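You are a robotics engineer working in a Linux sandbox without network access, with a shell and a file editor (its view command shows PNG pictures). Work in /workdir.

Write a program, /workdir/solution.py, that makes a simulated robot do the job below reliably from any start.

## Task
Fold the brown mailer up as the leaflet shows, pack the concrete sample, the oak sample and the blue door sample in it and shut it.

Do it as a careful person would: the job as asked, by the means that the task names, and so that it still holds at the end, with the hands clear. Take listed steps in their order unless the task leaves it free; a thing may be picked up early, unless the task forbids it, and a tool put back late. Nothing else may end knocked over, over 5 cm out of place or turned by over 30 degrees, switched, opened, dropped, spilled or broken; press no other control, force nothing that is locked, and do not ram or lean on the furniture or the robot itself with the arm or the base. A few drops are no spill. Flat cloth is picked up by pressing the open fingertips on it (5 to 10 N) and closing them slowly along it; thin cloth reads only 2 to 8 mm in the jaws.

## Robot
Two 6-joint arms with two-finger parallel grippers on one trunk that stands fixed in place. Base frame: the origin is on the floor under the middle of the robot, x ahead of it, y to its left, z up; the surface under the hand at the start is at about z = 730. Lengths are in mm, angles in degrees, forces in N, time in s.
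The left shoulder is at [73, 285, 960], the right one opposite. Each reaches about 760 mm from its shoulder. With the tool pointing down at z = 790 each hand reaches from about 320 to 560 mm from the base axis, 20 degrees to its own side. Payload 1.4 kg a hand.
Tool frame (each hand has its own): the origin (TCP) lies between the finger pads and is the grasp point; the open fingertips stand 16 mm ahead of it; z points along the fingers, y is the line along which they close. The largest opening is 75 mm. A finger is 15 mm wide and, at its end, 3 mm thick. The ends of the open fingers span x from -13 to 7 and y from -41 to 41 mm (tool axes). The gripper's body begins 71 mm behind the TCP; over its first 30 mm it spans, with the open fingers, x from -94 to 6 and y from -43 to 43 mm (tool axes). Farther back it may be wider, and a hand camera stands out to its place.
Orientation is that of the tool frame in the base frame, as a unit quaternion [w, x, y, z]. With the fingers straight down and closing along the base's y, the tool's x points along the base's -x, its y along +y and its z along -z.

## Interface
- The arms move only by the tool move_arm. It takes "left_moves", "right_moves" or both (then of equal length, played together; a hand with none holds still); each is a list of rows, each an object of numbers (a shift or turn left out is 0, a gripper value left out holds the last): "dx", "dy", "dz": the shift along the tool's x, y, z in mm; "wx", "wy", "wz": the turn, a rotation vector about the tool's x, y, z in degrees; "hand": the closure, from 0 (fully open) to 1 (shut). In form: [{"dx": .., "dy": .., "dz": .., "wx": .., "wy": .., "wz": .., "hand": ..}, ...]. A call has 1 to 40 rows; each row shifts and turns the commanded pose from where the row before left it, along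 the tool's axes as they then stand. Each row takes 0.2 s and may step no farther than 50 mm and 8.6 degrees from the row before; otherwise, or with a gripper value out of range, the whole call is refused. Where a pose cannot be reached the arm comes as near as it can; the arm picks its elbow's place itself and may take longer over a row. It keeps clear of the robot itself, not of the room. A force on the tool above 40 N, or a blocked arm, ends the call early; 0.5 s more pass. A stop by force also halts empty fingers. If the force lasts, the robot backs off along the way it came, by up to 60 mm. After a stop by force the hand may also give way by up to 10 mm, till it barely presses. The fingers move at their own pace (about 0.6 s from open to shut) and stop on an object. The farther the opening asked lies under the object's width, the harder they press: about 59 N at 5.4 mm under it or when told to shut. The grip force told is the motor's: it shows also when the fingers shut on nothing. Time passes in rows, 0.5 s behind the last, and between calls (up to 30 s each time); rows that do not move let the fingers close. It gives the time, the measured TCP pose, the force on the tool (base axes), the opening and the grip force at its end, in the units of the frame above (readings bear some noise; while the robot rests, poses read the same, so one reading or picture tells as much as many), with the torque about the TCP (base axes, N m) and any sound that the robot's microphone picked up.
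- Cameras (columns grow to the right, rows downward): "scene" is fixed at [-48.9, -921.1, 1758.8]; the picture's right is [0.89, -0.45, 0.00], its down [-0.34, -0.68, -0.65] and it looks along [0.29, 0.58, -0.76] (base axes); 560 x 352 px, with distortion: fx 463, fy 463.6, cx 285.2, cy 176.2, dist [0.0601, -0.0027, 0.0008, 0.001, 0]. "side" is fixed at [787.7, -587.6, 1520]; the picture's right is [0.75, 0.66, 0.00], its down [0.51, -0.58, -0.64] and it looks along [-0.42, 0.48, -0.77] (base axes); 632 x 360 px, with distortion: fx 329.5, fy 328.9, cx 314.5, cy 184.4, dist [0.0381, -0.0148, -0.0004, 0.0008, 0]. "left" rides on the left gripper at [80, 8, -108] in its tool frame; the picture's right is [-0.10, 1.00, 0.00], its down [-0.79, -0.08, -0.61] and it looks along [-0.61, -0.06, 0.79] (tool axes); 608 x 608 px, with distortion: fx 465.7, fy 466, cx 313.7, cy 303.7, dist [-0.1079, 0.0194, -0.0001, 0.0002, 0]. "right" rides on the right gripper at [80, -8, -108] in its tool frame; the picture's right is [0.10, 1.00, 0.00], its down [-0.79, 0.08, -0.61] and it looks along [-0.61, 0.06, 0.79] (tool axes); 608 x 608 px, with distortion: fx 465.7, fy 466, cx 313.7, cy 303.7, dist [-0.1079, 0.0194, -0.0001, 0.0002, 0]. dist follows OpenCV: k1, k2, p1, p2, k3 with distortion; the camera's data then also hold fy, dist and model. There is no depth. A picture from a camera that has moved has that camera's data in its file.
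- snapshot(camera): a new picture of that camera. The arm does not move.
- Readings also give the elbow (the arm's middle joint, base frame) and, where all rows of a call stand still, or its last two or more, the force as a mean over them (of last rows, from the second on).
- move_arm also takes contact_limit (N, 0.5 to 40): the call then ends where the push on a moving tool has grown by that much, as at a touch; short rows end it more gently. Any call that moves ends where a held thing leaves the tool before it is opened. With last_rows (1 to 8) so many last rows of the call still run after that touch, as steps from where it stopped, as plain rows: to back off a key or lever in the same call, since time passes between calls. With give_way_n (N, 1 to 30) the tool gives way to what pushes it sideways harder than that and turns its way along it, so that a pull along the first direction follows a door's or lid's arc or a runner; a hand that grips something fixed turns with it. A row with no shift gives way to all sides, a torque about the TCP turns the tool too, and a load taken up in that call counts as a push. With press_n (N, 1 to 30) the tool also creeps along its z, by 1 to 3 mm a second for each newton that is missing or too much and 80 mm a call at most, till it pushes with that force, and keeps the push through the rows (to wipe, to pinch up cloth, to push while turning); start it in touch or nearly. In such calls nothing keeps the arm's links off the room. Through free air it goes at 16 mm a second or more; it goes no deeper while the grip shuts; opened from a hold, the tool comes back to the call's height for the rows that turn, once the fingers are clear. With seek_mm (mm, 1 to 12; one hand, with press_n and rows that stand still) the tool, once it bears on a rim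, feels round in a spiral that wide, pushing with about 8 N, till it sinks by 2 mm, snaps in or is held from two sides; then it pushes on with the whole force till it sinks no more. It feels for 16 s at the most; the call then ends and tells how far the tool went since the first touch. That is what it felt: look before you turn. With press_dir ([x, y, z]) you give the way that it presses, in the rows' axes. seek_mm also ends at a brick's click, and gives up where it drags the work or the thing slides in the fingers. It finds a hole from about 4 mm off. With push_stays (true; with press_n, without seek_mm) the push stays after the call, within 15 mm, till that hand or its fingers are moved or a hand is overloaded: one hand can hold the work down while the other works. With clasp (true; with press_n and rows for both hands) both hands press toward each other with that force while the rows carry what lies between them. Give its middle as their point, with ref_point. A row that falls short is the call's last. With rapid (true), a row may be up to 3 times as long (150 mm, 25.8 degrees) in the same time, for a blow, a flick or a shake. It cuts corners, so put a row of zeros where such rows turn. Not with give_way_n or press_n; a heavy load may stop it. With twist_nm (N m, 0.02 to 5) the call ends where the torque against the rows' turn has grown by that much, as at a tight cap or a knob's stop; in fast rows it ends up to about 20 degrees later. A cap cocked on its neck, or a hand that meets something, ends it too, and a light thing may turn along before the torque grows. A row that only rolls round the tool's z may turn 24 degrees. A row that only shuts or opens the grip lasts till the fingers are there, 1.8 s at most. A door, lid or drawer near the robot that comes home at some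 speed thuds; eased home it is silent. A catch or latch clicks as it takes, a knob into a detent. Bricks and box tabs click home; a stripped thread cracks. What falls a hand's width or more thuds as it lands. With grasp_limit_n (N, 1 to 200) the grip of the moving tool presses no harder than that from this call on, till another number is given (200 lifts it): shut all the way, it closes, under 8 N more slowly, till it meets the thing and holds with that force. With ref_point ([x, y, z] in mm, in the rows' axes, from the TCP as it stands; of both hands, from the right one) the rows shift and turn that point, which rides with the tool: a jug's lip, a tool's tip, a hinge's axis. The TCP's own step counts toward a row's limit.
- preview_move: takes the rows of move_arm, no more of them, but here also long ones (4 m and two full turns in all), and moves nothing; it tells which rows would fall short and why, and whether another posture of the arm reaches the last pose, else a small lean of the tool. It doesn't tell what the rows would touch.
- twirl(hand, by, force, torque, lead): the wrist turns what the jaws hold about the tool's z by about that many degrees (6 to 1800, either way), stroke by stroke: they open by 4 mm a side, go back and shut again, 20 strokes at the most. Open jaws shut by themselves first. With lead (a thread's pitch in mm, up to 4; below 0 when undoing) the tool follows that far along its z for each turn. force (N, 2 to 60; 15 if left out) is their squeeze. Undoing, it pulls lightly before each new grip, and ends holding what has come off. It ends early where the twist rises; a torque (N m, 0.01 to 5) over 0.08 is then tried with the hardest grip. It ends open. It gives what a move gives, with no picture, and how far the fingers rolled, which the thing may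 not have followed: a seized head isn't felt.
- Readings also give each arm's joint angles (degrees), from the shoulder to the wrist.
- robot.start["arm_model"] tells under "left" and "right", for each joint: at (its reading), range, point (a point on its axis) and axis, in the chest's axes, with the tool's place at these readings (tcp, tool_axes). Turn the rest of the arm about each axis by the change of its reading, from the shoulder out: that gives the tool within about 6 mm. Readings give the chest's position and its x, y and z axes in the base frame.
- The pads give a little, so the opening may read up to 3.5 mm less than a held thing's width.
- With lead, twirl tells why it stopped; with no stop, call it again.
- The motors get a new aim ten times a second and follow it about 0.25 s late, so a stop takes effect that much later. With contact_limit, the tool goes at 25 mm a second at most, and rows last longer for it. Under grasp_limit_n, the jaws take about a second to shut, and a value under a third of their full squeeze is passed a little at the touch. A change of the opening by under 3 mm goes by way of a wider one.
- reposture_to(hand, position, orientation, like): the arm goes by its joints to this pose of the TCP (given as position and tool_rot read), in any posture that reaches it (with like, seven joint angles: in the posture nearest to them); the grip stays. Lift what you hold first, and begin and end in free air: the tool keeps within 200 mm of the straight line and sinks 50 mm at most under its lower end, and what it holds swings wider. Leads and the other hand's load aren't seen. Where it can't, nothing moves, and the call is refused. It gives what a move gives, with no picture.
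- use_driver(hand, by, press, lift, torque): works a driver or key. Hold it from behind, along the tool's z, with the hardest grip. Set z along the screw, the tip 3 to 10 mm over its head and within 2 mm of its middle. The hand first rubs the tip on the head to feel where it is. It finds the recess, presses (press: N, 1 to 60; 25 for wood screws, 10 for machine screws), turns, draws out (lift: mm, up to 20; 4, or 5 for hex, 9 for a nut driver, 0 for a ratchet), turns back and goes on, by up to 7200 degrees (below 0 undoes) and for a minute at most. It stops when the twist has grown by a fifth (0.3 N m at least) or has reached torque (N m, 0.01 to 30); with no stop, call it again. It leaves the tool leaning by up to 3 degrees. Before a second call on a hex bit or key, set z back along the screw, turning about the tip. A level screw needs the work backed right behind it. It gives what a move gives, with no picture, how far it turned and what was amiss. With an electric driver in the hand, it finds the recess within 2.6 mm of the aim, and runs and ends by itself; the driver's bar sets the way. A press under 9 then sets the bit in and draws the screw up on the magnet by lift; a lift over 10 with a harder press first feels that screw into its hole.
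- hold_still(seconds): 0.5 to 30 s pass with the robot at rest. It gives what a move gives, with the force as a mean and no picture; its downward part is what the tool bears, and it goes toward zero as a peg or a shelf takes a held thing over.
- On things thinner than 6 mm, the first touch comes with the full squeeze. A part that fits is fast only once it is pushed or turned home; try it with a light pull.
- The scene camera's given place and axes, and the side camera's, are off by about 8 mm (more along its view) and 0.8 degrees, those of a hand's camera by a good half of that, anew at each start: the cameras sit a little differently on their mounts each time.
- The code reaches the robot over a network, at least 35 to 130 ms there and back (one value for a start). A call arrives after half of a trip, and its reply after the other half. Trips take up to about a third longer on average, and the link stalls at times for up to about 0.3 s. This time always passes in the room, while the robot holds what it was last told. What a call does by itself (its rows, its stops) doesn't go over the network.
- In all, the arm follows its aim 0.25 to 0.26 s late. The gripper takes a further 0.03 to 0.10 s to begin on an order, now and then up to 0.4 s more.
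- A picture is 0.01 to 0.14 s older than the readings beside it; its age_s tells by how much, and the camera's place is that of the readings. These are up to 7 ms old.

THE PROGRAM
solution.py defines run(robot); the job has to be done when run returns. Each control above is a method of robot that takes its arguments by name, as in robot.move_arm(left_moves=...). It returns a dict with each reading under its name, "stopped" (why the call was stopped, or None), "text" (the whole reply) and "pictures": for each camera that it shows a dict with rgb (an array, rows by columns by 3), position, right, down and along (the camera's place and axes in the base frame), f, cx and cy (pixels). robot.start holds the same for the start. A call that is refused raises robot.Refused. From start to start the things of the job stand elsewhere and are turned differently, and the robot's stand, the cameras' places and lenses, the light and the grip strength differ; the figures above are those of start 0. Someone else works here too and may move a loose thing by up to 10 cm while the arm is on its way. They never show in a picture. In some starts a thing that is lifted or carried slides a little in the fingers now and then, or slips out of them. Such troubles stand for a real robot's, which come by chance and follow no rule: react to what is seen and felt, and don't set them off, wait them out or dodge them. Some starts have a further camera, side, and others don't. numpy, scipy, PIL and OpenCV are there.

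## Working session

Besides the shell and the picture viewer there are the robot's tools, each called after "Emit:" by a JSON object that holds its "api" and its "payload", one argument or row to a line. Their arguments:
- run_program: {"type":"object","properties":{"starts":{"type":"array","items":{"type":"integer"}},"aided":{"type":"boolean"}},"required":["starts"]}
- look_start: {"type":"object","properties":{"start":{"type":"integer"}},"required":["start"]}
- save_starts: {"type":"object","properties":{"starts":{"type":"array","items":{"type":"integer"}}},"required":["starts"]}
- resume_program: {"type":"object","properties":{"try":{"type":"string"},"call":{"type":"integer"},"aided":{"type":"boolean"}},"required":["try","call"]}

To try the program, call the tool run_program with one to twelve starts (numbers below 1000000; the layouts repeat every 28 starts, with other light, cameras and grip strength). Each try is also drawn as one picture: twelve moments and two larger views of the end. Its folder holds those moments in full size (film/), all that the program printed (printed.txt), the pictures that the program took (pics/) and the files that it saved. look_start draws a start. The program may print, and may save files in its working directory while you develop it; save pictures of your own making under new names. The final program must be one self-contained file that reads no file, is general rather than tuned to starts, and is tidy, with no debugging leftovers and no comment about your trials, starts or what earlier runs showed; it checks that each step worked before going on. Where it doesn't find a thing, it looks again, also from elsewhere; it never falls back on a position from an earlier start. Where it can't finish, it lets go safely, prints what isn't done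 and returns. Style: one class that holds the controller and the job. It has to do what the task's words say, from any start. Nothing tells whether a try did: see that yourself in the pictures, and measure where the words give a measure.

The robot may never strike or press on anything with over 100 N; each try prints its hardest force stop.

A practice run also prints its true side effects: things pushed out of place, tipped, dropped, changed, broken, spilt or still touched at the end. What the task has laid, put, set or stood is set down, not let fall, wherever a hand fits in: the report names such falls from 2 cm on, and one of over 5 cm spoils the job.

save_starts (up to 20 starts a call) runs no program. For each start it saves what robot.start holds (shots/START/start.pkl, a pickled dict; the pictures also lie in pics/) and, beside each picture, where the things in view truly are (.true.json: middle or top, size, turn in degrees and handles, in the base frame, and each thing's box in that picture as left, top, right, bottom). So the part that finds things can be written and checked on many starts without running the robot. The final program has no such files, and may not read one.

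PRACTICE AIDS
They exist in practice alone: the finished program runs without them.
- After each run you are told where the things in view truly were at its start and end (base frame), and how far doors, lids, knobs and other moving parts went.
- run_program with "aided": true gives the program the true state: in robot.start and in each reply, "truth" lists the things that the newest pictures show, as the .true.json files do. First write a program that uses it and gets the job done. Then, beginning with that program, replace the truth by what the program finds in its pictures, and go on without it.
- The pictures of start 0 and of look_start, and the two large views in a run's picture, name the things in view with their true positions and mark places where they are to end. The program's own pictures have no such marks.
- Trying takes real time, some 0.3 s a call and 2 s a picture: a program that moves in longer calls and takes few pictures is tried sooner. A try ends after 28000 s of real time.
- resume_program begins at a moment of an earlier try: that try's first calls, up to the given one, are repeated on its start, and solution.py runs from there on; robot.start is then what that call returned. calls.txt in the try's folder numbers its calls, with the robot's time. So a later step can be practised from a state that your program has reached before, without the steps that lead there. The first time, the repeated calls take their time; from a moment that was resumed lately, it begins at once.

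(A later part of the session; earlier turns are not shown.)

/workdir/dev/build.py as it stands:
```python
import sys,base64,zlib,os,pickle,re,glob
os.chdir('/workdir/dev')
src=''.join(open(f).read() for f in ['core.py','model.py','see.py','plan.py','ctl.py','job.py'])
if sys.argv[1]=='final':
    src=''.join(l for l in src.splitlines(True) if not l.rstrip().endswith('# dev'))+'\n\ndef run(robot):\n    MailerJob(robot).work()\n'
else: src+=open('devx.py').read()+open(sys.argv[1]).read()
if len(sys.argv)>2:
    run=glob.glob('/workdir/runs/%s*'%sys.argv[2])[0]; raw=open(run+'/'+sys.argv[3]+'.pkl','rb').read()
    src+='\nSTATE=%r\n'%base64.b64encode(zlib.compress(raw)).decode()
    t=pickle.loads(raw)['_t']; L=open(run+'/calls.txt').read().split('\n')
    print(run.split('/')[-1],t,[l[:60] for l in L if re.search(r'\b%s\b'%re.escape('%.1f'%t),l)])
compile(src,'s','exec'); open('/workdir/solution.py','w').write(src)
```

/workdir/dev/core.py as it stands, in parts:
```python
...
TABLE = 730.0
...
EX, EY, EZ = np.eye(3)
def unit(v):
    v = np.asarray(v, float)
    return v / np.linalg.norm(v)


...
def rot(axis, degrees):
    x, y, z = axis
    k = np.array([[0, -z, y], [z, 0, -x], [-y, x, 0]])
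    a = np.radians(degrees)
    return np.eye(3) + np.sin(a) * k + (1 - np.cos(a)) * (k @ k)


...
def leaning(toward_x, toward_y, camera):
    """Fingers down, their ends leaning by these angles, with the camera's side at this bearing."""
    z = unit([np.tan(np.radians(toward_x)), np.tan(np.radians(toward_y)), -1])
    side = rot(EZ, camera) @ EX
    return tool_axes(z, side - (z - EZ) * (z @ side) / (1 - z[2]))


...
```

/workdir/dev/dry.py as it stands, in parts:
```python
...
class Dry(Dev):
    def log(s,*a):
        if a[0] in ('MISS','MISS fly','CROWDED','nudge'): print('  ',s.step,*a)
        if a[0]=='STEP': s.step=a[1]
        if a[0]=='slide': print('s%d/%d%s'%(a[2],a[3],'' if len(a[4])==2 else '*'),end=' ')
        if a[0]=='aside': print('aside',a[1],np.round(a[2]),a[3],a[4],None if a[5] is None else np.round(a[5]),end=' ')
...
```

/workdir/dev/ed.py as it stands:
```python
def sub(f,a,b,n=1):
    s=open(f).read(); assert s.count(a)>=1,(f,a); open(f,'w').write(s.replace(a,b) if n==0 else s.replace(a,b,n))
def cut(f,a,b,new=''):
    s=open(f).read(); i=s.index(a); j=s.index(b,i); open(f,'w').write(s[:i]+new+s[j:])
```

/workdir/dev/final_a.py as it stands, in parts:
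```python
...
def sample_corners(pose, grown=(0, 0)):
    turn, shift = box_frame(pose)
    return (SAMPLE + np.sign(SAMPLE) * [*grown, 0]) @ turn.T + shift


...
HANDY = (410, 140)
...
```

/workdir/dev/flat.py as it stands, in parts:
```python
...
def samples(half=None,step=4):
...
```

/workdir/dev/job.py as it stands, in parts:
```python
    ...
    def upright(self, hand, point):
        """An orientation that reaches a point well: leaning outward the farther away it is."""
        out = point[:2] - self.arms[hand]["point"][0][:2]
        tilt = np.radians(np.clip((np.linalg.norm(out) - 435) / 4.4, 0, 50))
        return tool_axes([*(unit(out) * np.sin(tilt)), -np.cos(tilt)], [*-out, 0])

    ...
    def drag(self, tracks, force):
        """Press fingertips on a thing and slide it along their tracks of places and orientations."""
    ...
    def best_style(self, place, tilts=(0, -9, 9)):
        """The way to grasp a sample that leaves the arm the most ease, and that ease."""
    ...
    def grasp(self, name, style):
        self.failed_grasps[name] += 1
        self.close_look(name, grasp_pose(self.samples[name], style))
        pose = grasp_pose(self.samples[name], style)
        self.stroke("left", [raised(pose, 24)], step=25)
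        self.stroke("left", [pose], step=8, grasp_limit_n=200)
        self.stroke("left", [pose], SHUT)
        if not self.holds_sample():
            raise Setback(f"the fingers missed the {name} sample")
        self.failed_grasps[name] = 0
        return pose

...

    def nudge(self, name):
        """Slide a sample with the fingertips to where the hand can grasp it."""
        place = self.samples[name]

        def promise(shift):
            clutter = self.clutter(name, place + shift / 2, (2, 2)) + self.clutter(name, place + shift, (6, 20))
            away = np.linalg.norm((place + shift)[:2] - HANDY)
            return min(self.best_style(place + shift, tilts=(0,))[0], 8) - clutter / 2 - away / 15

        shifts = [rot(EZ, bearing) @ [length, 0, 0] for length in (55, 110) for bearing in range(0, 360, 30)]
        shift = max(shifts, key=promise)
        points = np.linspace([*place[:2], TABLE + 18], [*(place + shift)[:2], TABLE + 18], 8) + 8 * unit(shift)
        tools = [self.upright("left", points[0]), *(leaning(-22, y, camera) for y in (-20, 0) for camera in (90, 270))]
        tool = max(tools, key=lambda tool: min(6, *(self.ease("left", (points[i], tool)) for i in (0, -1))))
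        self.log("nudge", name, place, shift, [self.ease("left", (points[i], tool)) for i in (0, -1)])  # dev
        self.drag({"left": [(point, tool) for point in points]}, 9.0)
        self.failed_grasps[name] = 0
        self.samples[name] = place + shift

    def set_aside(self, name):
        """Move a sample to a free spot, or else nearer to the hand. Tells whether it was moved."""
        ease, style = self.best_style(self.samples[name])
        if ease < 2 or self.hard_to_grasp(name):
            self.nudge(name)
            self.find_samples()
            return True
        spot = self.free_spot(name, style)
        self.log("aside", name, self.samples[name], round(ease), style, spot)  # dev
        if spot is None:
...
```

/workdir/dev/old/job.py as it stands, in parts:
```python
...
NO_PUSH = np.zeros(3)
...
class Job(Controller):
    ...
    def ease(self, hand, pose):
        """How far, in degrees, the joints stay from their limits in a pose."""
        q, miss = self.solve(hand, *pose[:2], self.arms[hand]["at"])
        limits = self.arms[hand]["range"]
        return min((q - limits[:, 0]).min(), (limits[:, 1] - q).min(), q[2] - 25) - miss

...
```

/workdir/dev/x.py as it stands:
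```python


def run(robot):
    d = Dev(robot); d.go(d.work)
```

```bash
cd /workdir/dev; python - <<'E'
from ed import *
cut('job.py','    def nudge(self, name):','        self.failed_grasps[name] = 0\n        self.samples[name] = place + shift','''    def nudge(self, name):
        """Slide a sample with the fingertips to where the hand can grasp it.

        They press on its top. Far away they lean too much to hold there, so they draw it by a side."""
        place = self.samples[name]
        middle = np.array([*place[:2], TABLE])
        out = middle - self.arms["left"]["point"][0]
        far = np.linalg.norm(out[:2]) > 605

        def promise(shift):
            clutter = self.clutter(name, place + shift / 2, (2, 2)) + self.clutter(name, place + shift, (6, 20))
            clutter += far * self.clutter(name, place - 45 * unit(shift), (-12, -12))
            away = np.linalg.norm((place + shift)[:2] - HANDY)
            return min(self.best_style(place + shift, tilts=(0,))[0], 8) - clutter / 2 - away / 15

        bearings = place[2] + np.arange(0, 360, 90 if far else 30)
        shift = max((rot(EZ, bearing) @ [length, 0, 0] for length in (55, 110) for bearing in bearings), key=promise)
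        if far:
            side = ((sample_corners(place) - middle) @ unit(shift)).max()
            points = middle + 4 * EZ + np.linspace(-22 * unit(shift), shift - 10 * unit(shift), 8) - side * unit(shift)
            tools = [rot(EZ, np.degrees(np.arctan2(out[1], out[0]))) @ leaning(x, 0, 270) for x in (25, 35, 45, 55)]
        else:
            points = middle + 18 * EZ + np.linspace(NO_PUSH, shift, 8) + 8 * unit(shift)
            tools = [self.upright("left", middle), *(leaning(-22, y, side) for y in (-20, 0) for side in (90, 270))]
        tool = max(tools, key=lambda tool: min(6, *(self.ease("left", (points[i], tool)) for i in (0, -1))))
        self.log("nudge", name, place, shift, [self.ease("left", (points[i], tool)) for i in (0, -1)])  # dev
        self.drag({"left": [(point, tool) for point in points]}, 2.0 if far else 9.0)
''')
E
python dry.py 11 5 7 16 | cut -c1-400; python build.py x.py
```

```text
start 11
aside oak [566. 195. 216.] 19 (180, 28, 0) [ 552.  190. -193.] aside concrete [398. 241. -65.] 15 (0, 14, 9) [360. 210. -17.]     nudge blue [710. 123. -49.] [-41.5 -36.1   0. ] [np.float64(11.762640265235298), np.float64(29.981939059509415)]
aside blue [668.  87. -49.] 20 (0, 42, 9) [456. 210. -13.] s17/17 s29/35 s8/8 The mailer is folded, packed and shut.
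809 s sim 13 s cpu
start 5
aside blue [443. 108. -26.] 54 (0, 28, 0) [456. 210. -13.]     nudge oak [193. 134. -78.] [40.9 36.8  0. ] [np.float64(16.82057767072222), np.float64(43.74505717180788)]
s9/9 s29/42 s15/15    move the mailer nudge concrete [279. 171.  62.] [ 97.1 -51.6   0. ] [np.float64(24.391228522162912), np.float64(46.06336182955148)]
aside concrete [376. 119.  62.] 13 (0, 14, 0) [360. 210. -17.] The mailer is folded, packed and shut.
807 s sim 13 s cpu
start 7
aside oak [634.  52. 106.] 6 (180, 42, 9) [ 516.  200. -192.]     nudge blue [624. 214. -26.] [-48.2 -98.9   0. ] [np.float64(44.72597374911821), np.float64(53.13691397182171)]
aside blue [576. 115. -26.] 45 (0, 28, 0) [624. 160. -14.]     nudge concrete [428. 236. 116.] [  -7.7 -109.7    0. ] [np.float64(45.68263410002801), np.float64(40.92727634083986)]
aside concrete [420. 126. 116.] 29 (180, 0, 0) [ 360.  210. -197.] s14/14 s29/50 s23/23 The mailer is folded, packed and shut.
824 s sim 17 s cpu
start 16
aside blue [319. -27. -85.] 58 (0, 28, 0) [456. 220. -11.] aside concrete [399. 152. -26.] 40 (0, 28, 0) [360. 210. -17.] aside oak [641.  55.  -4.] 29 (0, 42, 0) [552. 190. -13.] s17/17 s23/23 The mailer is folded, packed and shut.
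770 s sim 9 s cpu
```

Emit:
{"api": "run_program", "payload": {
  "starts": [123,124,125,126,127,128,129,130,131,133,134,135],
  "aided": true
}}

```text
start 123: the program ran to its end; ended at 1142 s after 654 calls; force stops 0; side effects: none; picture: runs/078_start123/film.png
truly, at the start (base frame, mm): brown mailer middle [477.0, -145.0, 731.0], turned -116.0 degrees; concrete sample middle [398.0, 241.0, 738.0], turned -155.0 degrees; brown mailer inside top [480.0, -147.0, 733.0], turned -116.0 degrees; oak sample middle [566.0, 195.0, 738.0], turned 126.0 degrees; blue door sample middle [710.0, 123.0, 738.0], turned -139.0 degrees; brown mailer front wall middle [389.0, -101.0, 731.0], turned to 0.0 degrees (shut 90.0, open 0.0); soap pump flange middle [370.0, 425.0, 760.0], turned -90.0 degrees; brown mailer right front ear middle [334.0, -216.0, 731.0], turned to -0.0 degrees (shut 90.0, open 0.0); soap pump middle [440.0, 425.0, 778.0], turned -90.0 degrees; brown mailer left front ear middle [447.0, 12.0, 731.0], turned to -0.0 degrees (shut 90.0, open 0.0); spout bush middle [350.0, 325.0, 747.0], turned -90.0 degrees; brown mailer right outer wall middle [415.0, -270.0, 731.0], turned to 0.0 degrees (shut 90.0, open 0.0); swivel spout middle [559.0, 387.0, 842.0], turned 50.0 degrees; brown mailer right wall top middle [397.0, -306.0, 731.0], turned to 0.0 degrees (shut 90.0, open 0.0); spout trim ring middle [420.0, 325.0, 736.0], turned -90.0 degrees; brown mailer left outer wall middle [539.0, -20.0, 731.0], turned to 0.0 degrees (shut 90.0, open 0.0)
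truly, at the end (base frame, mm): brown mailer middle [390.0, -44.0, 731.0], turned -90.0 degrees; concrete sample middle [386.0, -107.0, 741.0], turned -88.0 degrees; brown mailer inside top [394.0, -44.0, 733.0], turned -90.0 degrees; oak sample middle [384.0, 13.0, 741.0], turned 86.0 degrees; blue door sample middle [383.0, -48.0, 741.0], turned -90.0 degrees; brown mailer left wall top middle [391.0, 57.0, 805.0], turned to 84.1 degrees (shut 90.0, open 0.0); brown mailer left front ear middle [354.0, 57.0, 768.0], turned to 89.5 degrees (shut 90.0, open 0.0); brown mailer left lid wing middle [392.0, 48.0, 775.0], turned to 91.4 degrees (shut 90.0, open 0.0); brown mailer right wall top middle [389.0, -144.0, 805.0], turned to 83.9 degrees (shut 90.0, open 0.0); brown mailer left outer wall middle [391.0, 60.0, 768.0], turned to 89.7 degrees (shut 90.0, open 0.0); brown mailer left inner wall middle [391.0, 53.0, 769.0], turned to 95.3 degrees (shut 90.0, open 0.0); brown mailer lid middle [390.0, -44.0, 802.0], turned to 91.2 degrees (shut 90.0, open 0.0); brown mailer left back ear middle [424.0, 56.0, 766.0], turned to 89.6 degrees (shut 90.0, open 0.0); brown mailer right front ear middle [353.0, -143.0, 768.0], turned to 89.5 degrees (shut 90.0, open 0.0); brown mailer front wall middle [326.0, -43.0, 768.0], turned to 86.1 degrees (shut 90.0, open 0.0); brown mailer tuck flap middle [331.0, -43.0, 767.0], turned to 88.4 degrees (shut 90.0, open 0.0)
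truly, parts that move: brown mailer front wall turns from 90 (shut) to 0 (open) degrees: 0 at the start, 0 to 147.4 on the way, 86.1 at the end; brown mailer right front ear turns from 90 (shut) to 0 (open) degrees: -0 at the start, -28.5 to 150.2 on the way, 89.5 at the end; brown mailer left front ear turns from 90 (shut) to 0 (open) degrees: -0 at the start, -28.5 to 149.8 on the way, 89.5 at the end; brown mailer right outer wall turns from 90 (shut) to 0 (open) degrees: 0 at the start, -1.1 to 90.4 on the way, 89.7 at the end; brown mailer right wall top turns from 90 (shut) to 0 (open) degrees: 0 at the start, -0.1 to 98.7 on the way, 83.9 at the end; brown mailer left outer wall turns from 90 (shut) to 0 (open) degrees: 0 at the start, -0.4 to 90.4 on the way, 89.7 at the end; brown mailer right inner wall turns from 90 (shut) to 0 (open) degrees: 0 at the start, 0 to 111 on the way, 95.5 at the end; brown mailer back wall turns from 90 (shut) to 0 (open) degrees: -0 at the start, -0 to 91.1 on the way, 91 at the end
While I tried to pack the samples: stopped in row 16 (left hand): the held thing left the tool; the commanded pose is now the measured one
The mailer is folded, packed and shut.
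t1142 {'front': 86, 'Rfe': 90, 'Lfe': 90, 'Ro': 90, 'Rt': 84, 'Lo': 90, 'Ri': 96, 'back': 91, 'Lt': 84, 'Rbe': 90, 'Li': 95, 'Lbe': 90, 'Lw': 91, 'Rw': 92, 'lid': 91, 'tuck': 88}

start 124: the program ran to its end; ended at 1116 s after 634 calls; force stops 0; side effects: none; picture: runs/078_start124/film.png
truly, at the start (base frame, mm): brown mailer middle [335.0, -283.0, 731.0], turned -57.0 degrees; concrete sample middle [533.0, 77.0, 738.0], turned 79.0 degrees; brown mailer inside top [338.0, -281.0, 733.0], turned -57.0 degrees; oak sample middle [390.0, 101.0, 738.0], turned 144.0 degrees; blue door sample middle [282.0, 113.0, 738.0], turned 60.0 degrees; swivel spout middle [459.0, 387.0, 842.0], turned 50.0 degrees; soap pump middle [340.0, 425.0, 778.0], turned -90.0 degrees; soap pump flange middle [270.0, 425.0, 760.0], turned -90.0 degrees; spout bush middle [250.0, 325.0, 747.0], turned -90.0 degrees; spout trim ring middle [320.0, 325.0, 736.0], turned -90.0 degrees; soap nozzle middle [411.0, 311.0, 742.0], turned 80.0 degrees; brown mailer front wall middle [253.0, -336.0, 731.0], turned to 0.0 degrees (shut 90.0, open 0.0); brown mailer back wall middle [417.0, -229.0, 731.0], turned to -0.0 degrees (shut 90.0, open 0.0); brown mailer left outer wall middle [259.0, -165.0, 731.0], turned to 0.0 degrees (shut 90.0, open 0.0); brown mailer left front ear middle [184.0, -228.0, 731.0], turned to -0.0 degrees (shut 90.0, open 0.0); brown mailer left back ear middle [347.0, -123.0, 731.0], turned to 0.0 degrees (shut 90.0, open 0.0)
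truly, at the end (base frame, mm): brown mailer middle [391.0, -46.0, 731.0], turned -90.0 degrees; concrete sample middle [395.0, -107.0, 741.0], turned 96.0 degrees; brown mailer inside top [395.0, -46.0, 733.0], turned -90.0 degrees; blue door sample middle [390.0, -48.0, 741.0], turned 90.0 degrees; brown mailer left wall top middle [390.0, 54.0, 805.0], turned to 82.2 degrees (shut 90.0, open 0.0); brown mailer left front ear middle [354.0, 54.0, 768.0], turned to 89.5 degrees (shut 90.0, open 0.0); brown mailer right wall top middle [391.0, -146.0, 805.0], turned to 82.8 degrees (shut 90.0, open 0.0); brown mailer left lid wing middle [392.0, 46.0, 775.0], turned to 90.7 degrees (shut 90.0, open 0.0); brown mailer left outer wall middle [390.0, 57.0, 768.0], turned to 89.7 degrees (shut 90.0, open 0.0); brown mailer left inner wall middle [390.0, 50.0, 769.0], turned to 97.2 degrees (shut 90.0, open 0.0); brown mailer right front ear middle [355.0, -146.0, 768.0], turned to 89.5 degrees (shut 90.0, open 0.0); brown mailer lid middle [391.0, -46.0, 802.0], turned to 91.2 degrees (shut 90.0, open 0.0); brown mailer left back ear middle [424.0, 54.0, 766.0], turned to 89.6 degrees (shut 90.0, open 0.0); brown mailer right outer wall middle [391.0, -150.0, 768.0], turned to 89.7 degrees (shut 90.0, open 0.0); brown mailer right lid wing middle [393.0, -138.0, 775.0], turned to 90.7 degrees (shut 90.0, open 0.0); brown mailer right inner wall middle [391.0, -143.0, 769.0], turned to 96.6 degrees (shut 90.0, open 0.0)
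truly, parts that move: brown mailer front wall turns from 90 (shut) to 0 (open) degrees: 0 at the start, 0 to 146 on the way, 86.1 at the end; brown mailer back wall turns from 90 (shut) to 0 (open) degrees: -0 at the start, -0.1 to 91.1 on the way, 91 at the end; brown mailer left outer wall turns from 90 (shut) to 0 (open) degrees: 0 at the start, -0.1 to 90.3 on the way, 89.7 at the end; brown mailer left front ear turns from 90 (shut) to 0 (open) degrees: -0 at the start, -26 to 148.5 on the way, 89.5 at the end; brown mailer left back ear turns from 90 (shut) to 0 (open) degrees: 0 at the start, -2.6 to 153.1 on the way, 89.6 at the end; brown mailer right front ear turns from 90 (shut) to 0 (open) degrees: -0 at the start, -26 to 149.6 on the way, 89.5 at the end; brown mailer right outer wall turns from 90 (shut) to 0 (open) degrees: 0 at the start, -0.1 to 90.4 on the way, 89.7 at the end; brown mailer left wall top turns from 90 (shut) to 0 (open) degrees: 0 at the start, -0.9 to 95.9 on the way, 82.2 at the end
The mailer is folded, packed and shut.
t1115 {'front': 86, 'Lfe': 90, 'Lo': 90, 'Rfe': 90, 'back': 91, 'Ro': 90, 'Lt': 82, 'Lbe': 90, 'Lw': 91, 'Li': 97, 'lid': 91, 'tuck': 88, 'Rbe': 90, 'Rw': 91, 'Rt': 83, 'Ri': 97}

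start 125: the program ran to its end; ended at 1077 s after 600 calls; force stops 0; side effects: none; picture: runs/078_start125/film.png
truly, at the start (base frame, mm): brown mailer middle [429.0, -192.0, 731.0], turned -70.0 degrees; concrete sample middle [605.0, 153.0, 738.0], turned -66.0 degrees; brown mailer inside top [433.0, -190.0, 733.0], turned -70.0 degrees; oak sample middle [341.0, 138.0, 738.0], turned 105.0 degrees; blue door sample middle [496.0, 288.0, 738.0], turned 1.0 degrees; soap pump flange middle [320.0, 475.0, 760.0], turned -90.0 degrees; soap pump middle [390.0, 475.0, 778.0], turned -90.0 degrees; spout bush middle [300.0, 375.0, 747.0], turned -90.0 degrees; swivel spout middle [509.0, 437.0, 842.0], turned 50.0 degrees; brown mailer left front ear middle [295.0, -104.0, 731.0], turned to -0.0 degrees (shut 90.0, open 0.0); spout trim ring middle [370.0, 375.0, 736.0], turned -90.0 degrees; brown mailer front wall middle [337.0, -225.0, 731.0], turned to 0.0 degrees (shut 90.0, open 0.0); brown mailer left outer wall middle [382.0, -60.0, 731.0], turned to 0.0 degrees (shut 90.0, open 0.0); brown mailer left wall top middle [368.0, -22.0, 731.0], turned to 0.0 degrees (shut 90.0, open 0.0); brown mailer left inner wall middle [355.0, 15.0, 731.0], turned to 0.0 degrees (shut 90.0, open 0.0); soap nozzle middle [461.0, 361.0, 742.0], turned 80.0 degrees
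truly, at the end (base frame, mm): brown mailer middle [392.0, -43.0, 731.0], turned -90.0 degrees; concrete sample middle [387.0, -105.0, 741.0], turned -88.0 degrees; brown mailer inside top [396.0, -43.0, 733.0], turned -90.0 degrees; oak sample middle [390.0, 18.0, 741.0], turned 84.0 degrees; blue door sample middle [389.0, -44.0, 741.0], turned -91.0 degrees; brown mailer left wall top middle [391.0, 57.0, 805.0], turned to 81.9 degrees (shut 90.0, open 0.0); brown mailer left front ear middle [355.0, 57.0, 768.0], turned to 89.5 degrees (shut 90.0, open 0.0); brown mailer left lid wing middle [393.0, 48.0, 775.0], turned to 91.2 degrees (shut 90.0, open 0.0); brown mailer left outer wall middle [391.0, 60.0, 768.0], turned to 89.7 degrees (shut 90.0, open 0.0); brown mailer left inner wall middle [391.0, 53.0, 769.0], turned to 97.5 degrees (shut 90.0, open 0.0); brown mailer right wall top middle [392.0, -143.0, 805.0], turned to 85.8 degrees (shut 90.0, open 0.0); brown mailer lid middle [392.0, -43.0, 802.0], turned to 91.2 degrees (shut 90.0, open 0.0); brown mailer left back ear middle [424.0, 57.0, 766.0], turned to 89.6 degrees (shut 90.0, open 0.0); brown mailer right front ear middle [356.0, -144.0, 768.0], turned to 89.5 degrees (shut 90.0, open 0.0); brown mailer front wall middle [328.0, -44.0, 768.0], turned to 86.5 degrees (shut 90.0, open 0.0); brown mailer tuck flap middle [333.0, -44.0, 767.0], turned to 88.4 degrees (shut 90.0, open 0.0)
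truly, parts that move: brown mailer left front ear turns from 90 (shut) to 0 (open) degrees: -0 at the start, -28.4 to 147.8 on the way, 89.5 at the end; brown mailer front wall turns from 90 (shut) to 0 (open) degrees: 0 at the start, 0 to 147.4 on the way, 86.5 at the end; brown mailer left outer wall turns from 90 (shut) to 0 (open) degrees: 0 at the start, -0.1 to 90.3 on the way, 89.7 at the end; brown mailer left wall top turns from 90 (shut) to 0 (open) degrees: 0 at the start, -0.8 to 96.9 on the way, 81.9 at the end; brown mailer left inner wall turns from 90 (shut) to 0 (open) degrees: 0 at the start, 0 to 111.1 on the way, 97.5 at the end; brown mailer right front ear turns from 90 (shut) to 0 (open) degrees: -0 at the start, -28.4 to 150.9 on the way, 89.5 at the end; brown mailer right outer wall turns from 90 (shut) to 0 (open) degrees: -0 at the start, -0.2 to 90.3 on the way, 89.6 at the end; brown mailer right wall top turns from 90 (shut) to 0 (open) degrees: 0 at the start, -0.2 to 97.6 on the way, 85.8 at the end
The mailer is folded, packed and shut.
t1077 {'front': 86, 'Rfe': 90, 'Ro': 90, 'Lfe': 90, 'Rt': 86, 'Li': 98, 'Lt': 82, 'Lo': 90, 'Ri': 94, 'Lbe': 90, 'Lw': 91, 'back': 91, 'lid': 91, 'tuck': 88, 'Rbe': 90, 'Rw': 91}

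start 126: the program ran to its end; ended at 1021 s after 590 calls; force stops 0; side effects: none; picture: runs/078_start126/film.png
truly, at the start (base frame, mm): brown mailer middle [370.0, -131.0, 731.0], turned -122.0 degrees; concrete sample middle [257.0, 238.0, 738.0], turned -25.0 degrees; brown mailer inside top [373.0, -133.0, 733.0], turned -122.0 degrees; oak sample middle [258.0, 79.0, 738.0], turned 138.0 degrees; blue door sample middle [491.0, 213.0, 738.0], turned 165.0 degrees; brown mailer front wall middle [287.0, -78.0, 731.0], turned to 0.0 degrees (shut 90.0, open 0.0); brown mailer right front ear middle [220.0, -187.0, 731.0], turned to -0.0 degrees (shut 90.0, open 0.0); brown mailer right outer wall middle [295.0, -249.0, 731.0], turned to 0.0 degrees (shut 90.0, open 0.0); brown mailer left front ear middle [356.0, 29.0, 731.0], turned to -0.0 degrees (shut 90.0, open 0.0); brown mailer back wall middle [453.0, -183.0, 731.0], turned to -0.0 degrees (shut 90.0, open 0.0); brown mailer right wall top middle [274.0, -283.0, 731.0], turned to 0.0 degrees (shut 90.0, open 0.0); brown mailer left outer wall middle [445.0, -12.0, 731.0], turned to 0.0 degrees (shut 90.0, open 0.0); brown mailer right back ear middle [383.0, -290.0, 731.0], turned to 0.0 degrees (shut 90.0, open 0.0); brown mailer right inner wall middle [253.0, -316.0, 731.0], turned to 0.0 degrees (shut 90.0, open 0.0); brown mailer left wall top middle [466.0, 21.0, 731.0], turned to 0.0 degrees (shut 90.0, open 0.0); brown mailer left inner wall middle [487.0, 55.0, 731.0], turned to 0.0 degrees (shut 90.0, open 0.0)
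truly, at the end (base frame, mm): brown mailer middle [393.0, -42.0, 731.0], turned -90.0 degrees; concrete sample middle [388.0, -103.0, 741.0], turned -87.0 degrees; brown mailer inside top [397.0, -42.0, 733.0], turned -90.0 degrees; oak sample middle [386.0, 18.0, 741.0], turned -93.0 degrees; blue door sample middle [383.0, -43.0, 741.0], turned 89.0 degrees; brown mailer left wall top middle [393.0, 58.0, 805.0], turned to 81.5 degrees (shut 90.0, open 0.0); brown mailer left front ear middle [356.0, 58.0, 768.0], turned to 89.5 degrees (shut 90.0, open 0.0); brown mailer right wall top middle [393.0, -143.0, 805.0], turned to 83.1 degrees (shut 90.0, open 0.0); brown mailer left lid wing middle [394.0, 50.0, 775.0], turned to 90.0 degrees (shut 90.0, open 0.0); brown mailer left outer wall middle [393.0, 61.0, 768.0], turned to 89.7 degrees (shut 90.0, open 0.0); brown mailer left inner wall middle [393.0, 54.0, 770.0], turned to 97.9 degrees (shut 90.0, open 0.0); brown mailer lid middle [393.0, -42.0, 802.0], turned to 91.2 degrees (shut 90.0, open 0.0); brown mailer left back ear middle [426.0, 58.0, 766.0], turned to 89.6 degrees (shut 90.0, open 0.0); brown mailer right front ear middle [357.0, -143.0, 768.0], turned to 89.5 degrees (shut 90.0, open 0.0); brown mailer front wall middle [329.0, -42.0, 768.0], turned to 86.2 degrees (shut 90.0, open 0.0); brown mailer tuck flap middle [334.0, -42.0, 767.0], turned to 88.4 degrees (shut 90.0, open 0.0)
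truly, parts that move: brown mailer front wall turns from 90 (shut) to 0 (open) degrees: 0 at the start, 0 to 147.2 on the way, 86.2 at the end; brown mailer right front ear turns from 90 (shut) to 0 (open) degrees: -0 at the start, -27.9 to 154.4 on the way, 89.5 at the end; brown mailer right outer wall turns from 90 (shut) to 0 (open) degrees: 0 at the start, -0.1 to 90.3 on the way, 89.7 at the end; brown mailer left front ear turns from 90 (shut) to 0 (open) degrees: -0 at the start, -27.9 to 151.3 on the way, 89.5 at the end; brown mailer back wall turns from 90 (shut) to 0 (open) degrees: -0 at the start, -0.1 to 91.1 on the way, 91 at the end; brown mailer right wall top turns from 90 (shut) to 0 (open) degrees: 0 at the start, -0.1 to 98.4 on the way, 83.1 at the end; brown mailer left outer wall turns from 90 (shut) to 0 (open) degrees: 0 at the start, -0.1 to 90.4 on the way, 89.7 at the end; brown mailer right back ear turns from 90 (shut) to 0 (open) degrees: 0 at the start, -1.3 to 150.8 on the way, 89.6 at the end
The mailer is folded, packed and shut.
t1021 {'front': 86, 'Rfe': 90, 'Ro': 90, 'back': 91, 'Rt': 83, 'Lfe': 90, 'Lo': 90, 'Rbe': 90, 'Ri': 96, 'Lt': 82, 'Lbe': 90, 'Rw': 90, 'Li': 98, 'Lw': 90, 'lid': 91, 'tuck': 88}

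start 127: the program ran to its end; ended at 1103 s after 632 calls; force stops 0; side effects: none; picture: runs/078_start127/film.png
truly, at the start (base frame, mm): brown mailer middle [473.0, -152.0, 731.0], turned -127.0 degrees; concrete sample middle [298.0, 233.0, 738.0], turned 150.0 degrees; brown mailer inside top [476.0, -155.0, 733.0], turned -127.0 degrees; oak sample middle [405.0, 235.0, 738.0], turned 137.0 degrees; blue door sample middle [513.0, 235.0, 738.0], turned -104.0 degrees; brown mailer front wall middle [395.0, -93.0, 731.0], turned to 0.0 degrees (shut 90.0, open 0.0); brown mailer right front ear middle [319.0, -196.0, 731.0], turned to -0.0 degrees (shut 90.0, open 0.0); brown mailer left front ear middle [472.0, 8.0, 731.0], turned to -0.0 degrees (shut 90.0, open 0.0); brown mailer right outer wall middle [388.0, -264.0, 731.0], turned to -0.0 degrees (shut 90.0, open 0.0); brown mailer right wall top middle [364.0, -296.0, 731.0], turned to 0.0 degrees (shut 90.0, open 0.0); spout bush middle [300.0, 425.0, 747.0], turned -90.0 degrees; brown mailer left outer wall middle [557.0, -40.0, 731.0], turned to 0.0 degrees (shut 90.0, open 0.0); brown mailer right inner wall middle [341.0, -327.0, 731.0], turned to 0.0 degrees (shut 90.0, open 0.0); spout trim ring middle [370.0, 425.0, 736.0], turned -90.0 degrees; soap nozzle middle [461.0, 411.0, 742.0], turned 80.0 degrees; brown mailer back wall middle [551.0, -211.0, 731.0], turned to -0.0 degrees (shut 90.0, open 0.0)
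truly, at the end (base frame, mm): brown mailer middle [389.0, -48.0, 731.0], turned -90.0 degrees; concrete sample middle [386.0, -111.0, 741.0], turned 93.0 degrees; brown mailer inside top [393.0, -48.0, 733.0], turned -90.0 degrees; oak sample middle [386.0, 10.0, 741.0], turned 86.0 degrees; blue door sample middle [386.0, -51.0, 741.0], turned -91.0 degrees; brown mailer left wall top middle [389.0, 52.0, 805.0], turned to 81.0 degrees (shut 90.0, open 0.0); brown mailer right wall top middle [389.0, -148.0, 805.0], turned to 80.1 degrees (shut 90.0, open 0.0); brown mailer left front ear middle [354.0, 52.0, 768.0], turned to 89.5 degrees (shut 90.0, open 0.0); brown mailer left lid wing middle [391.0, 43.0, 775.0], turned to 90.9 degrees (shut 90.0, open 0.0); brown mailer right front ear middle [353.0, -148.0, 768.0], turned to 89.5 degrees (shut 90.0, open 0.0); brown mailer left outer wall middle [389.0, 55.0, 768.0], turned to 89.7 degrees (shut 90.0, open 0.0); brown mailer left inner wall middle [389.0, 48.0, 770.0], turned to 98.4 degrees (shut 90.0, open 0.0); brown mailer lid middle [389.0, -48.0, 802.0], turned to 91.2 degrees (shut 90.0, open 0.0); brown mailer right outer wall middle [389.0, -152.0, 768.0], turned to 89.7 degrees (shut 90.0, open 0.0); brown mailer right lid wing middle [390.0, -140.0, 775.0], turned to 91.1 degrees (shut 90.0, open 0.0); brown mailer right inner wall middle [389.0, -145.0, 770.0], turned to 99.3 degrees (shut 90.0, open 0.0)
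truly, parts that move: brown mailer front wall turns from 90 (shut) to 0 (open) degrees: 0 at the start, 0 to 147.9 on the way, 86.7 at the end; brown mailer right front ear turns from 90 (shut) to 0 (open) degrees: -0 at the start, -30.6 to 151 on the way, 89.5 at the end; brown mailer left front ear turns from 90 (shut) to 0 (open) degrees: -0 at the start, -30.6 to 160.3 on the way, 89.5 at the end; brown mailer right outer wall turns from 90 (shut) to 0 (open) degrees: -0 at the start, -0.1 to 90.4 on the way, 89.7 at the end; brown mailer right wall top turns from 90 (shut) to 0 (open) degrees: 0 at the start, -0.1 to 81.5 on the way, 80.1 at the end; brown mailer left outer wall turns from 90 (shut) to 0 (open) degrees: 0 at the start, -0.2 to 90.7 on the way, 89.7 at the end; brown mailer right inner wall turns from 90 (shut) to 0 (open) degrees: 0 at the start, -0.1 to 114 on the way, 99.3 at the end; brown mailer back wall turns from 90 (shut) to 0 (open) degrees: -0 at the start, -0.1 to 91.1 on the way, 91 at the end
The finger slipped off a flap's edge.
The mailer is folded, packed and shut.
t1103 {'front': 87, 'Rfe': 90, 'Lfe': 90, 'Ro': 90, 'Rt': 80, 'Lo': 90, 'Ri': 99, 'back': 91, 'Rbe': 90, 'Lt': 81, 'Li': 98, 'Rw': 91, 'Lbe': 90, 'lid': 91, 'tuck': 88, 'Lw': 91}

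start 128: the program ran to its end; ended at 1118 s after 632 calls; force stops 0; side effects: none; picture: runs/078_start128/film.png
truly, at the start (base frame, mm): brown mailer middle [417.0, -233.0, 731.0], turned -141.0 degrees; concrete sample middle [399.0, 152.0, 738.0], turned -116.0 degrees; brown mailer inside top [419.0, -236.0, 733.0], turned -141.0 degrees; oak sample middle [641.0, 55.0, 738.0], turned -94.0 degrees; blue door sample middle [319.0, -27.0, 738.0], turned -175.0 degrees; brown mailer right outer wall middle [307.0, -320.0, 731.0], turned to 0.0 degrees (shut 90.0, open 0.0); brown mailer back wall middle [478.0, -309.0, 731.0], turned to -0.0 degrees (shut 90.0, open 0.0); brown mailer right back ear middle [377.0, -388.0, 731.0], turned to 0.0 degrees (shut 90.0, open 0.0); brown mailer front wall middle [355.0, -157.0, 731.0], turned to 0.0 degrees (shut 90.0, open 0.0); brown mailer right front ear middle [257.0, -237.0, 731.0], turned to -0.0 degrees (shut 90.0, open 0.0); brown mailer right wall top middle [276.0, -345.0, 731.0], turned to 0.0 degrees (shut 90.0, open 0.0); brown mailer right inner wall middle [246.0, -370.0, 731.0], turned to 0.0 degrees (shut 90.0, open 0.0); brown mailer left outer wall middle [526.0, -145.0, 731.0], turned to 0.0 degrees (shut 90.0, open 0.0); brown mailer right lid wing middle [445.0, -459.0, 731.0], turned to 0.0 degrees (shut 90.0, open 0.0); brown mailer lid middle [538.0, -385.0, 731.0], turned to -0.0 degrees (shut 90.0, open 0.0); brown mailer left front ear middle [456.0, -78.0, 731.0], turned to -0.0 degrees (shut 90.0, open 0.0)
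truly, at the end (base frame, mm): brown mailer middle [388.0, -44.0, 731.0], turned -90.0 degrees; concrete sample middle [387.0, -103.0, 741.0], turned -85.0 degrees; brown mailer inside top [392.0, -44.0, 733.0], turned -90.0 degrees; oak sample middle [389.0, 17.0, 741.0], turned -95.0 degrees; blue door sample middle [386.0, -44.0, 741.0], turned -90.0 degrees; brown mailer left wall top middle [388.0, 56.0, 805.0], turned to 82.5 degrees (shut 90.0, open 0.0); brown mailer left front ear middle [351.0, 56.0, 769.0], turned to 89.5 degrees (shut 90.0, open 0.0); brown mailer left lid wing middle [389.0, 48.0, 775.0], turned to 89.2 degrees (shut 90.0, open 0.0); brown mailer right wall top middle [387.0, -144.0, 805.0], turned to 83.3 degrees (shut 90.0, open 0.0); brown mailer left outer wall middle [388.0, 60.0, 768.0], turned to 89.7 degrees (shut 90.0, open 0.0); brown mailer left inner wall middle [388.0, 53.0, 769.0], turned to 96.9 degrees (shut 90.0, open 0.0); brown mailer lid middle [388.0, -44.0, 802.0], turned to 91.2 degrees (shut 90.0, open 0.0); brown mailer left back ear middle [421.0, 56.0, 766.0], turned to 89.6 degrees (shut 90.0, open 0.0); brown mailer right front ear middle [351.0, -144.0, 769.0], turned to 89.5 degrees (shut 90.0, open 0.0); brown mailer front wall middle [323.0, -44.0, 768.0], turned to 85.8 degrees (shut 90.0, open 0.0); brown mailer tuck flap middle [329.0, -44.0, 767.0], turned to 88.4 degrees (shut 90.0, open 0.0)
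truly, parts that move: brown mailer right outer wall turns from 90 (shut) to 0 (open) degrees: 0 at the start, -0.1 to 90.3 on the way, 89.7 at the end; brown mailer back wall turns from 90 (shut) to 0 (open) degrees: -0 at the start, -0 to 91.1 on the way, 91 at the end; brown mailer right back ear turns from 90 (shut) to 0 (open) degrees: 0 at the start, -1.2 to 151.6 on the way, 89.6 at the end; brown mailer front wall turns from 90 (shut) to 0 (open) degrees: 0 at the start, -0.1 to 145.9 on the way, 85.8 at the end; brown mailer right front ear turns from 90 (shut) to 0 (open) degrees: -0 at the start, -25.6 to 152.2 on the way, 89.5 at the end; brown mailer right wall top turns from 90 (shut) to 0 (open) degrees: 0 at the start, -0.1 to 98.9 on the way, 83.3 at the end; brown mailer right inner wall turns from 90 (shut) to 0 (open) degrees: 0 at the start, -0.1 to 111.3 on the way, 96.1 at the end; brown mailer left outer wall turns from 90 (shut) to 0 (open) degrees: 0 at the start, -0.1 to 90.3 on the way, 89.7 at the end
While I tried to pack the samples: stopped in row 21 (left hand): the held thing left the tool; the commanded pose is now the measured one
The mailer is folded, packed and shut.
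t1118 {'Lfe': 90, 'front': 86, 'Ro': 90, 'Rt': 83, 'Ri': 96, 'Rfe': 90, 'Rbe': 90, 'back': 91, 'Lo': 90, 'Lt': 82, 'Li': 97, 'Lbe': 90, 'Rw': 92, 'lid': 91, 'Lw': 89, 'tuck': 88}

start 129: the program ran to its end; ended at 1093 s after 634 calls; force stops 0; side effects: none; picture: runs/078_start129/film.png
truly, at the start (base frame, mm): brown mailer middle [497.0, -192.0, 731.0], turned 170.0 degrees; concrete sample middle [383.0, 34.0, 738.0], turned -111.0 degrees; brown mailer inside top [496.0, -196.0, 733.0], turned 170.0 degrees; oak sample middle [540.0, 173.0, 738.0], turned -31.0 degrees; blue door sample middle [514.0, 70.0, 738.0], turned 167.0 degrees; soap pump middle [390.0, 425.0, 778.0], turned -90.0 degrees; swivel spout middle [509.0, 387.0, 842.0], turned 50.0 degrees; soap pump flange middle [320.0, 425.0, 760.0], turned -90.0 degrees; brown mailer right outer wall middle [359.0, -168.0, 731.0], turned to 0.0 degrees (shut 90.0, open 0.0); brown mailer right wall top middle [320.0, -161.0, 731.0], turned to 0.0 degrees (shut 90.0, open 0.0); brown mailer right back ear middle [355.0, -265.0, 731.0], turned to 0.0 degrees (shut 90.0, open 0.0); brown mailer right inner wall middle [281.0, -154.0, 731.0], turned to 0.0 degrees (shut 90.0, open 0.0); brown mailer right front ear middle [388.0, -75.0, 731.0], turned to -0.0 degrees (shut 90.0, open 0.0); brown mailer back wall middle [480.0, -289.0, 731.0], turned to -0.0 degrees (shut 90.0, open 0.0); spout bush middle [300.0, 325.0, 747.0], turned -90.0 degrees; spout trim ring middle [370.0, 325.0, 736.0], turned -90.0 degrees
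truly, at the end (base frame, mm): brown mailer middle [393.0, -45.0, 731.0], turned -90.0 degrees; concrete sample middle [388.0, -104.0, 741.0], turned -89.0 degrees; brown mailer inside top [397.0, -45.0, 733.0], turned -90.0 degrees; oak sample middle [390.0, 17.0, 741.0], turned -96.0 degrees; blue door sample middle [389.0, -44.0, 741.0], turned -91.0 degrees; brown mailer left wall top middle [393.0, 56.0, 805.0], turned to 82.8 degrees (shut 90.0, open 0.0); brown mailer left front ear middle [357.0, 55.0, 768.0], turned to 89.5 degrees (shut 90.0, open 0.0); brown mailer left lid wing middle [394.0, 47.0, 775.0], turned to 91.0 degrees (shut 90.0, open 0.0); brown mailer right wall top middle [393.0, -145.0, 805.0], turned to 83.4 degrees (shut 90.0, open 0.0); brown mailer left outer wall middle [393.0, 59.0, 768.0], turned to 89.7 degrees (shut 90.0, open 0.0); brown mailer left inner wall middle [393.0, 52.0, 769.0], turned to 96.6 degrees (shut 90.0, open 0.0); brown mailer lid middle [393.0, -45.0, 802.0], turned to 91.2 degrees (shut 90.0, open 0.0); brown mailer left back ear middle [426.0, 55.0, 766.0], turned to 89.6 degrees (shut 90.0, open 0.0); brown mailer right front ear middle [357.0, -145.0, 768.0], turned to 89.5 degrees (shut 90.0, open 0.0); brown mailer front wall middle [329.0, -45.0, 768.0], turned to 86.1 degrees (shut 90.0, open 0.0); brown mailer tuck flap middle [334.0, -45.0, 767.0], turned to 88.4 degrees (shut 90.0, open 0.0)
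truly, parts that move: brown mailer right outer wall turns from 90 (shut) to 0 (open) degrees: 0 at the start, -0.1 to 90.3 on the way, 89.6 at the end; brown mailer right wall top turns from 90 (shut) to 0 (open) degrees: 0 at the start, -0.2 to 97.7 on the way, 83.4 at the end; brown mailer right back ear turns from 90 (shut) to 0 (open) degrees: 0 at the start, -1.2 to 151.2 on the way, 89.6 at the end; brown mailer right inner wall turns from 90 (shut) to 0 (open) degrees: 0 at the start, -0.2 to 111.8 on the way, 96 at the end; brown mailer right front ear turns from 90 (shut) to 0 (open) degrees: -0 at the start, -24.5 to 152.7 on the way, 89.5 at the end; brown mailer back wall turns from 90 (shut) to 0 (open) degrees: -0 at the start, -0 to 91.1 on the way, 91 at the end; brown mailer right lid wing turns from 90 (shut) to 0 (open) degrees: 0 at the start, 0 to 168.4 on the way, 89.2 at the end; brown mailer lid turns from 90 (shut) to 0 (open) degrees: -0 at the start, -19.8 to 91.2 on the way, 91.2 at the end
While I tried to pack the samples: the fingers missed the concrete sample
The mailer is folded, packed and shut.
t1093 {'Rw': 89, 'Rbe': 90, 'Rt': 83, 'Ri': 96, 'Ro': 90, 'lid': 91, 'back': 91, 'Rfe': 90, 'front': 86, 'Lfe': 90, 'Lo': 90, 'Lt': 83, 'Lbe': 90, 'tuck': 88, 'Li': 97, 'Lw': 91}

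start 130: the program ran to its end; ended at 1130 s after 637 calls; force stops 1, the hardest at 40 N; side effects: none; picture: runs/078_start130/film.png
truly, at the start (base frame, mm): brown mailer middle [408.0, -212.0, 731.0], turned -116.0 degrees; concrete sample middle [437.0, 198.0, 738.0], turned -21.0 degrees; brown mailer inside top [412.0, -213.0, 733.0], turned -116.0 degrees; oak sample middle [306.0, 191.0, 738.0], turned -17.0 degrees; blue door sample middle [614.0, 69.0, 738.0], turned 63.0 degrees; brown mailer front wall middle [321.0, -168.0, 731.0], turned to 0.0 degrees (shut 90.0, open 0.0); brown mailer left front ear middle [378.0, -54.0, 731.0], turned to -0.0 degrees (shut 90.0, open 0.0); brown mailer right front ear middle [265.0, -283.0, 731.0], turned to -0.0 degrees (shut 90.0, open 0.0); brown mailer left outer wall middle [470.0, -86.0, 731.0], turned to 0.0 degrees (shut 90.0, open 0.0); brown mailer right outer wall middle [347.0, -337.0, 731.0], turned to 0.0 degrees (shut 90.0, open 0.0); brown mailer left wall top middle [488.0, -50.0, 731.0], turned to 0.0 degrees (shut 90.0, open 0.0); brown mailer back wall middle [496.0, -255.0, 731.0], turned to -0.0 degrees (shut 90.0, open 0.0); brown mailer right wall top middle [329.0, -373.0, 731.0], turned to 0.0 degrees (shut 90.0, open 0.0); brown mailer left inner wall middle [505.0, -15.0, 731.0], turned to 0.0 degrees (shut 90.0, open 0.0); brown mailer left back ear middle [552.0, -140.0, 731.0], turned to 0.0 degrees (shut 90.0, open 0.0); brown mailer right inner wall middle [312.0, -408.0, 731.0], turned to 0.0 degrees (shut 90.0, open 0.0)
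truly, at the end (base frame, mm): brown mailer middle [391.0, -45.0, 731.0], turned -90.0 degrees; concrete sample middle [384.0, -104.0, 741.0], turned -88.0 degrees; brown mailer inside top [395.0, -45.0, 733.0], turned -90.0 degrees; oak sample middle [394.0, 18.0, 741.0], turned -96.0 degrees; blue door sample middle [391.0, -44.0, 741.0], turned 90.0 degrees; brown mailer left wall top middle [390.0, 55.0, 805.0], turned to 82.1 degrees (shut 90.0, open 0.0); brown mailer left front ear middle [354.0, 55.0, 768.0], turned to 89.5 degrees (shut 90.0, open 0.0); brown mailer right wall top middle [392.0, -145.0, 805.0], turned to 85.7 degrees (shut 90.0, open 0.0); brown mailer left lid wing middle [392.0, 47.0, 775.0], turned to 89.2 degrees (shut 90.0, open 0.0); brown mailer left outer wall middle [390.0, 59.0, 768.0], turned to 89.7 degrees (shut 90.0, open 0.0); brown mailer left inner wall middle [390.0, 51.0, 769.0], turned to 97.3 degrees (shut 90.0, open 0.0); brown mailer lid middle [391.0, -45.0, 802.0], turned to 91.2 degrees (shut 90.0, open 0.0); brown mailer right front ear middle [355.0, -145.0, 768.0], turned to 89.5 degrees (shut 90.0, open 0.0); brown mailer left back ear middle [424.0, 55.0, 766.0], turned to 89.6 degrees (shut 90.0, open 0.0); brown mailer right outer wall middle [392.0, -148.0, 768.0], turned to 89.6 degrees (shut 90.0, open 0.0); brown mailer front wall middle [327.0, -45.0, 768.0], turned to 86.2 degrees (shut 90.0, open 0.0)
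truly, parts that move: brown mailer front wall turns from 90 (shut) to 0 (open) degrees: 0 at the start, -0.1 to 145.7 on the way, 86.2 at the end; brown mailer left front ear turns from 90 (shut) to 0 (open) degrees: -0 at the start, -25 to 149.8 on the way, 89.5 at the end; brown mailer right front ear turns from 90 (shut) to 0 (open) degrees: -0 at the start, -25 to 151.4 on the way, 89.5 at the end; brown mailer left outer wall turns from 90 (shut) to 0 (open) degrees: 0 at the start, -0.1 to 90.3 on the way, 89.7 at the end; brown mailer right outer wall turns from 90 (shut) to 0 (open) degrees: 0 at the start, -0.1 to 90.3 on the way, 89.6 at the end; brown mailer left wall top turns from 90 (shut) to 0 (open) degrees: 0 at the start, -0.9 to 97.1 on the way, 82.1 at the end; brown mailer back wall turns from 90 (shut) to 0 (open) degrees: -0 at the start, -0 to 91.1 on the way, 91 at the end; brown mailer right wall top turns from 90 (shut) to 0 (open) degrees: 0 at the start, -0.2 to 97.2 on the way, 85.7 at the end
While I tried to move the mailer: stopped in row 31 (right hand): the force on the tool passed its limit at 40 N (the readings are from after the stop); the commanded pose is now the measured one
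While I tried to pack the samples: stopped in row 8 (left hand): the held thing left the tool; the commanded pose is now the measured one
The mailer is folded, packed and shut.
t1130 {'Lfe': 90, 'front': 86, 'Rfe': 90, 'Ro': 90, 'Rt': 86, 'Lt': 82, 'Lo': 90, 'Li': 97, 'Ri': 94, 'Rbe': 90, 'back': 91, 'Rw': 91, 'Lbe': 90, 'Lw': 89, 'lid': 91, 'tuck': 88}

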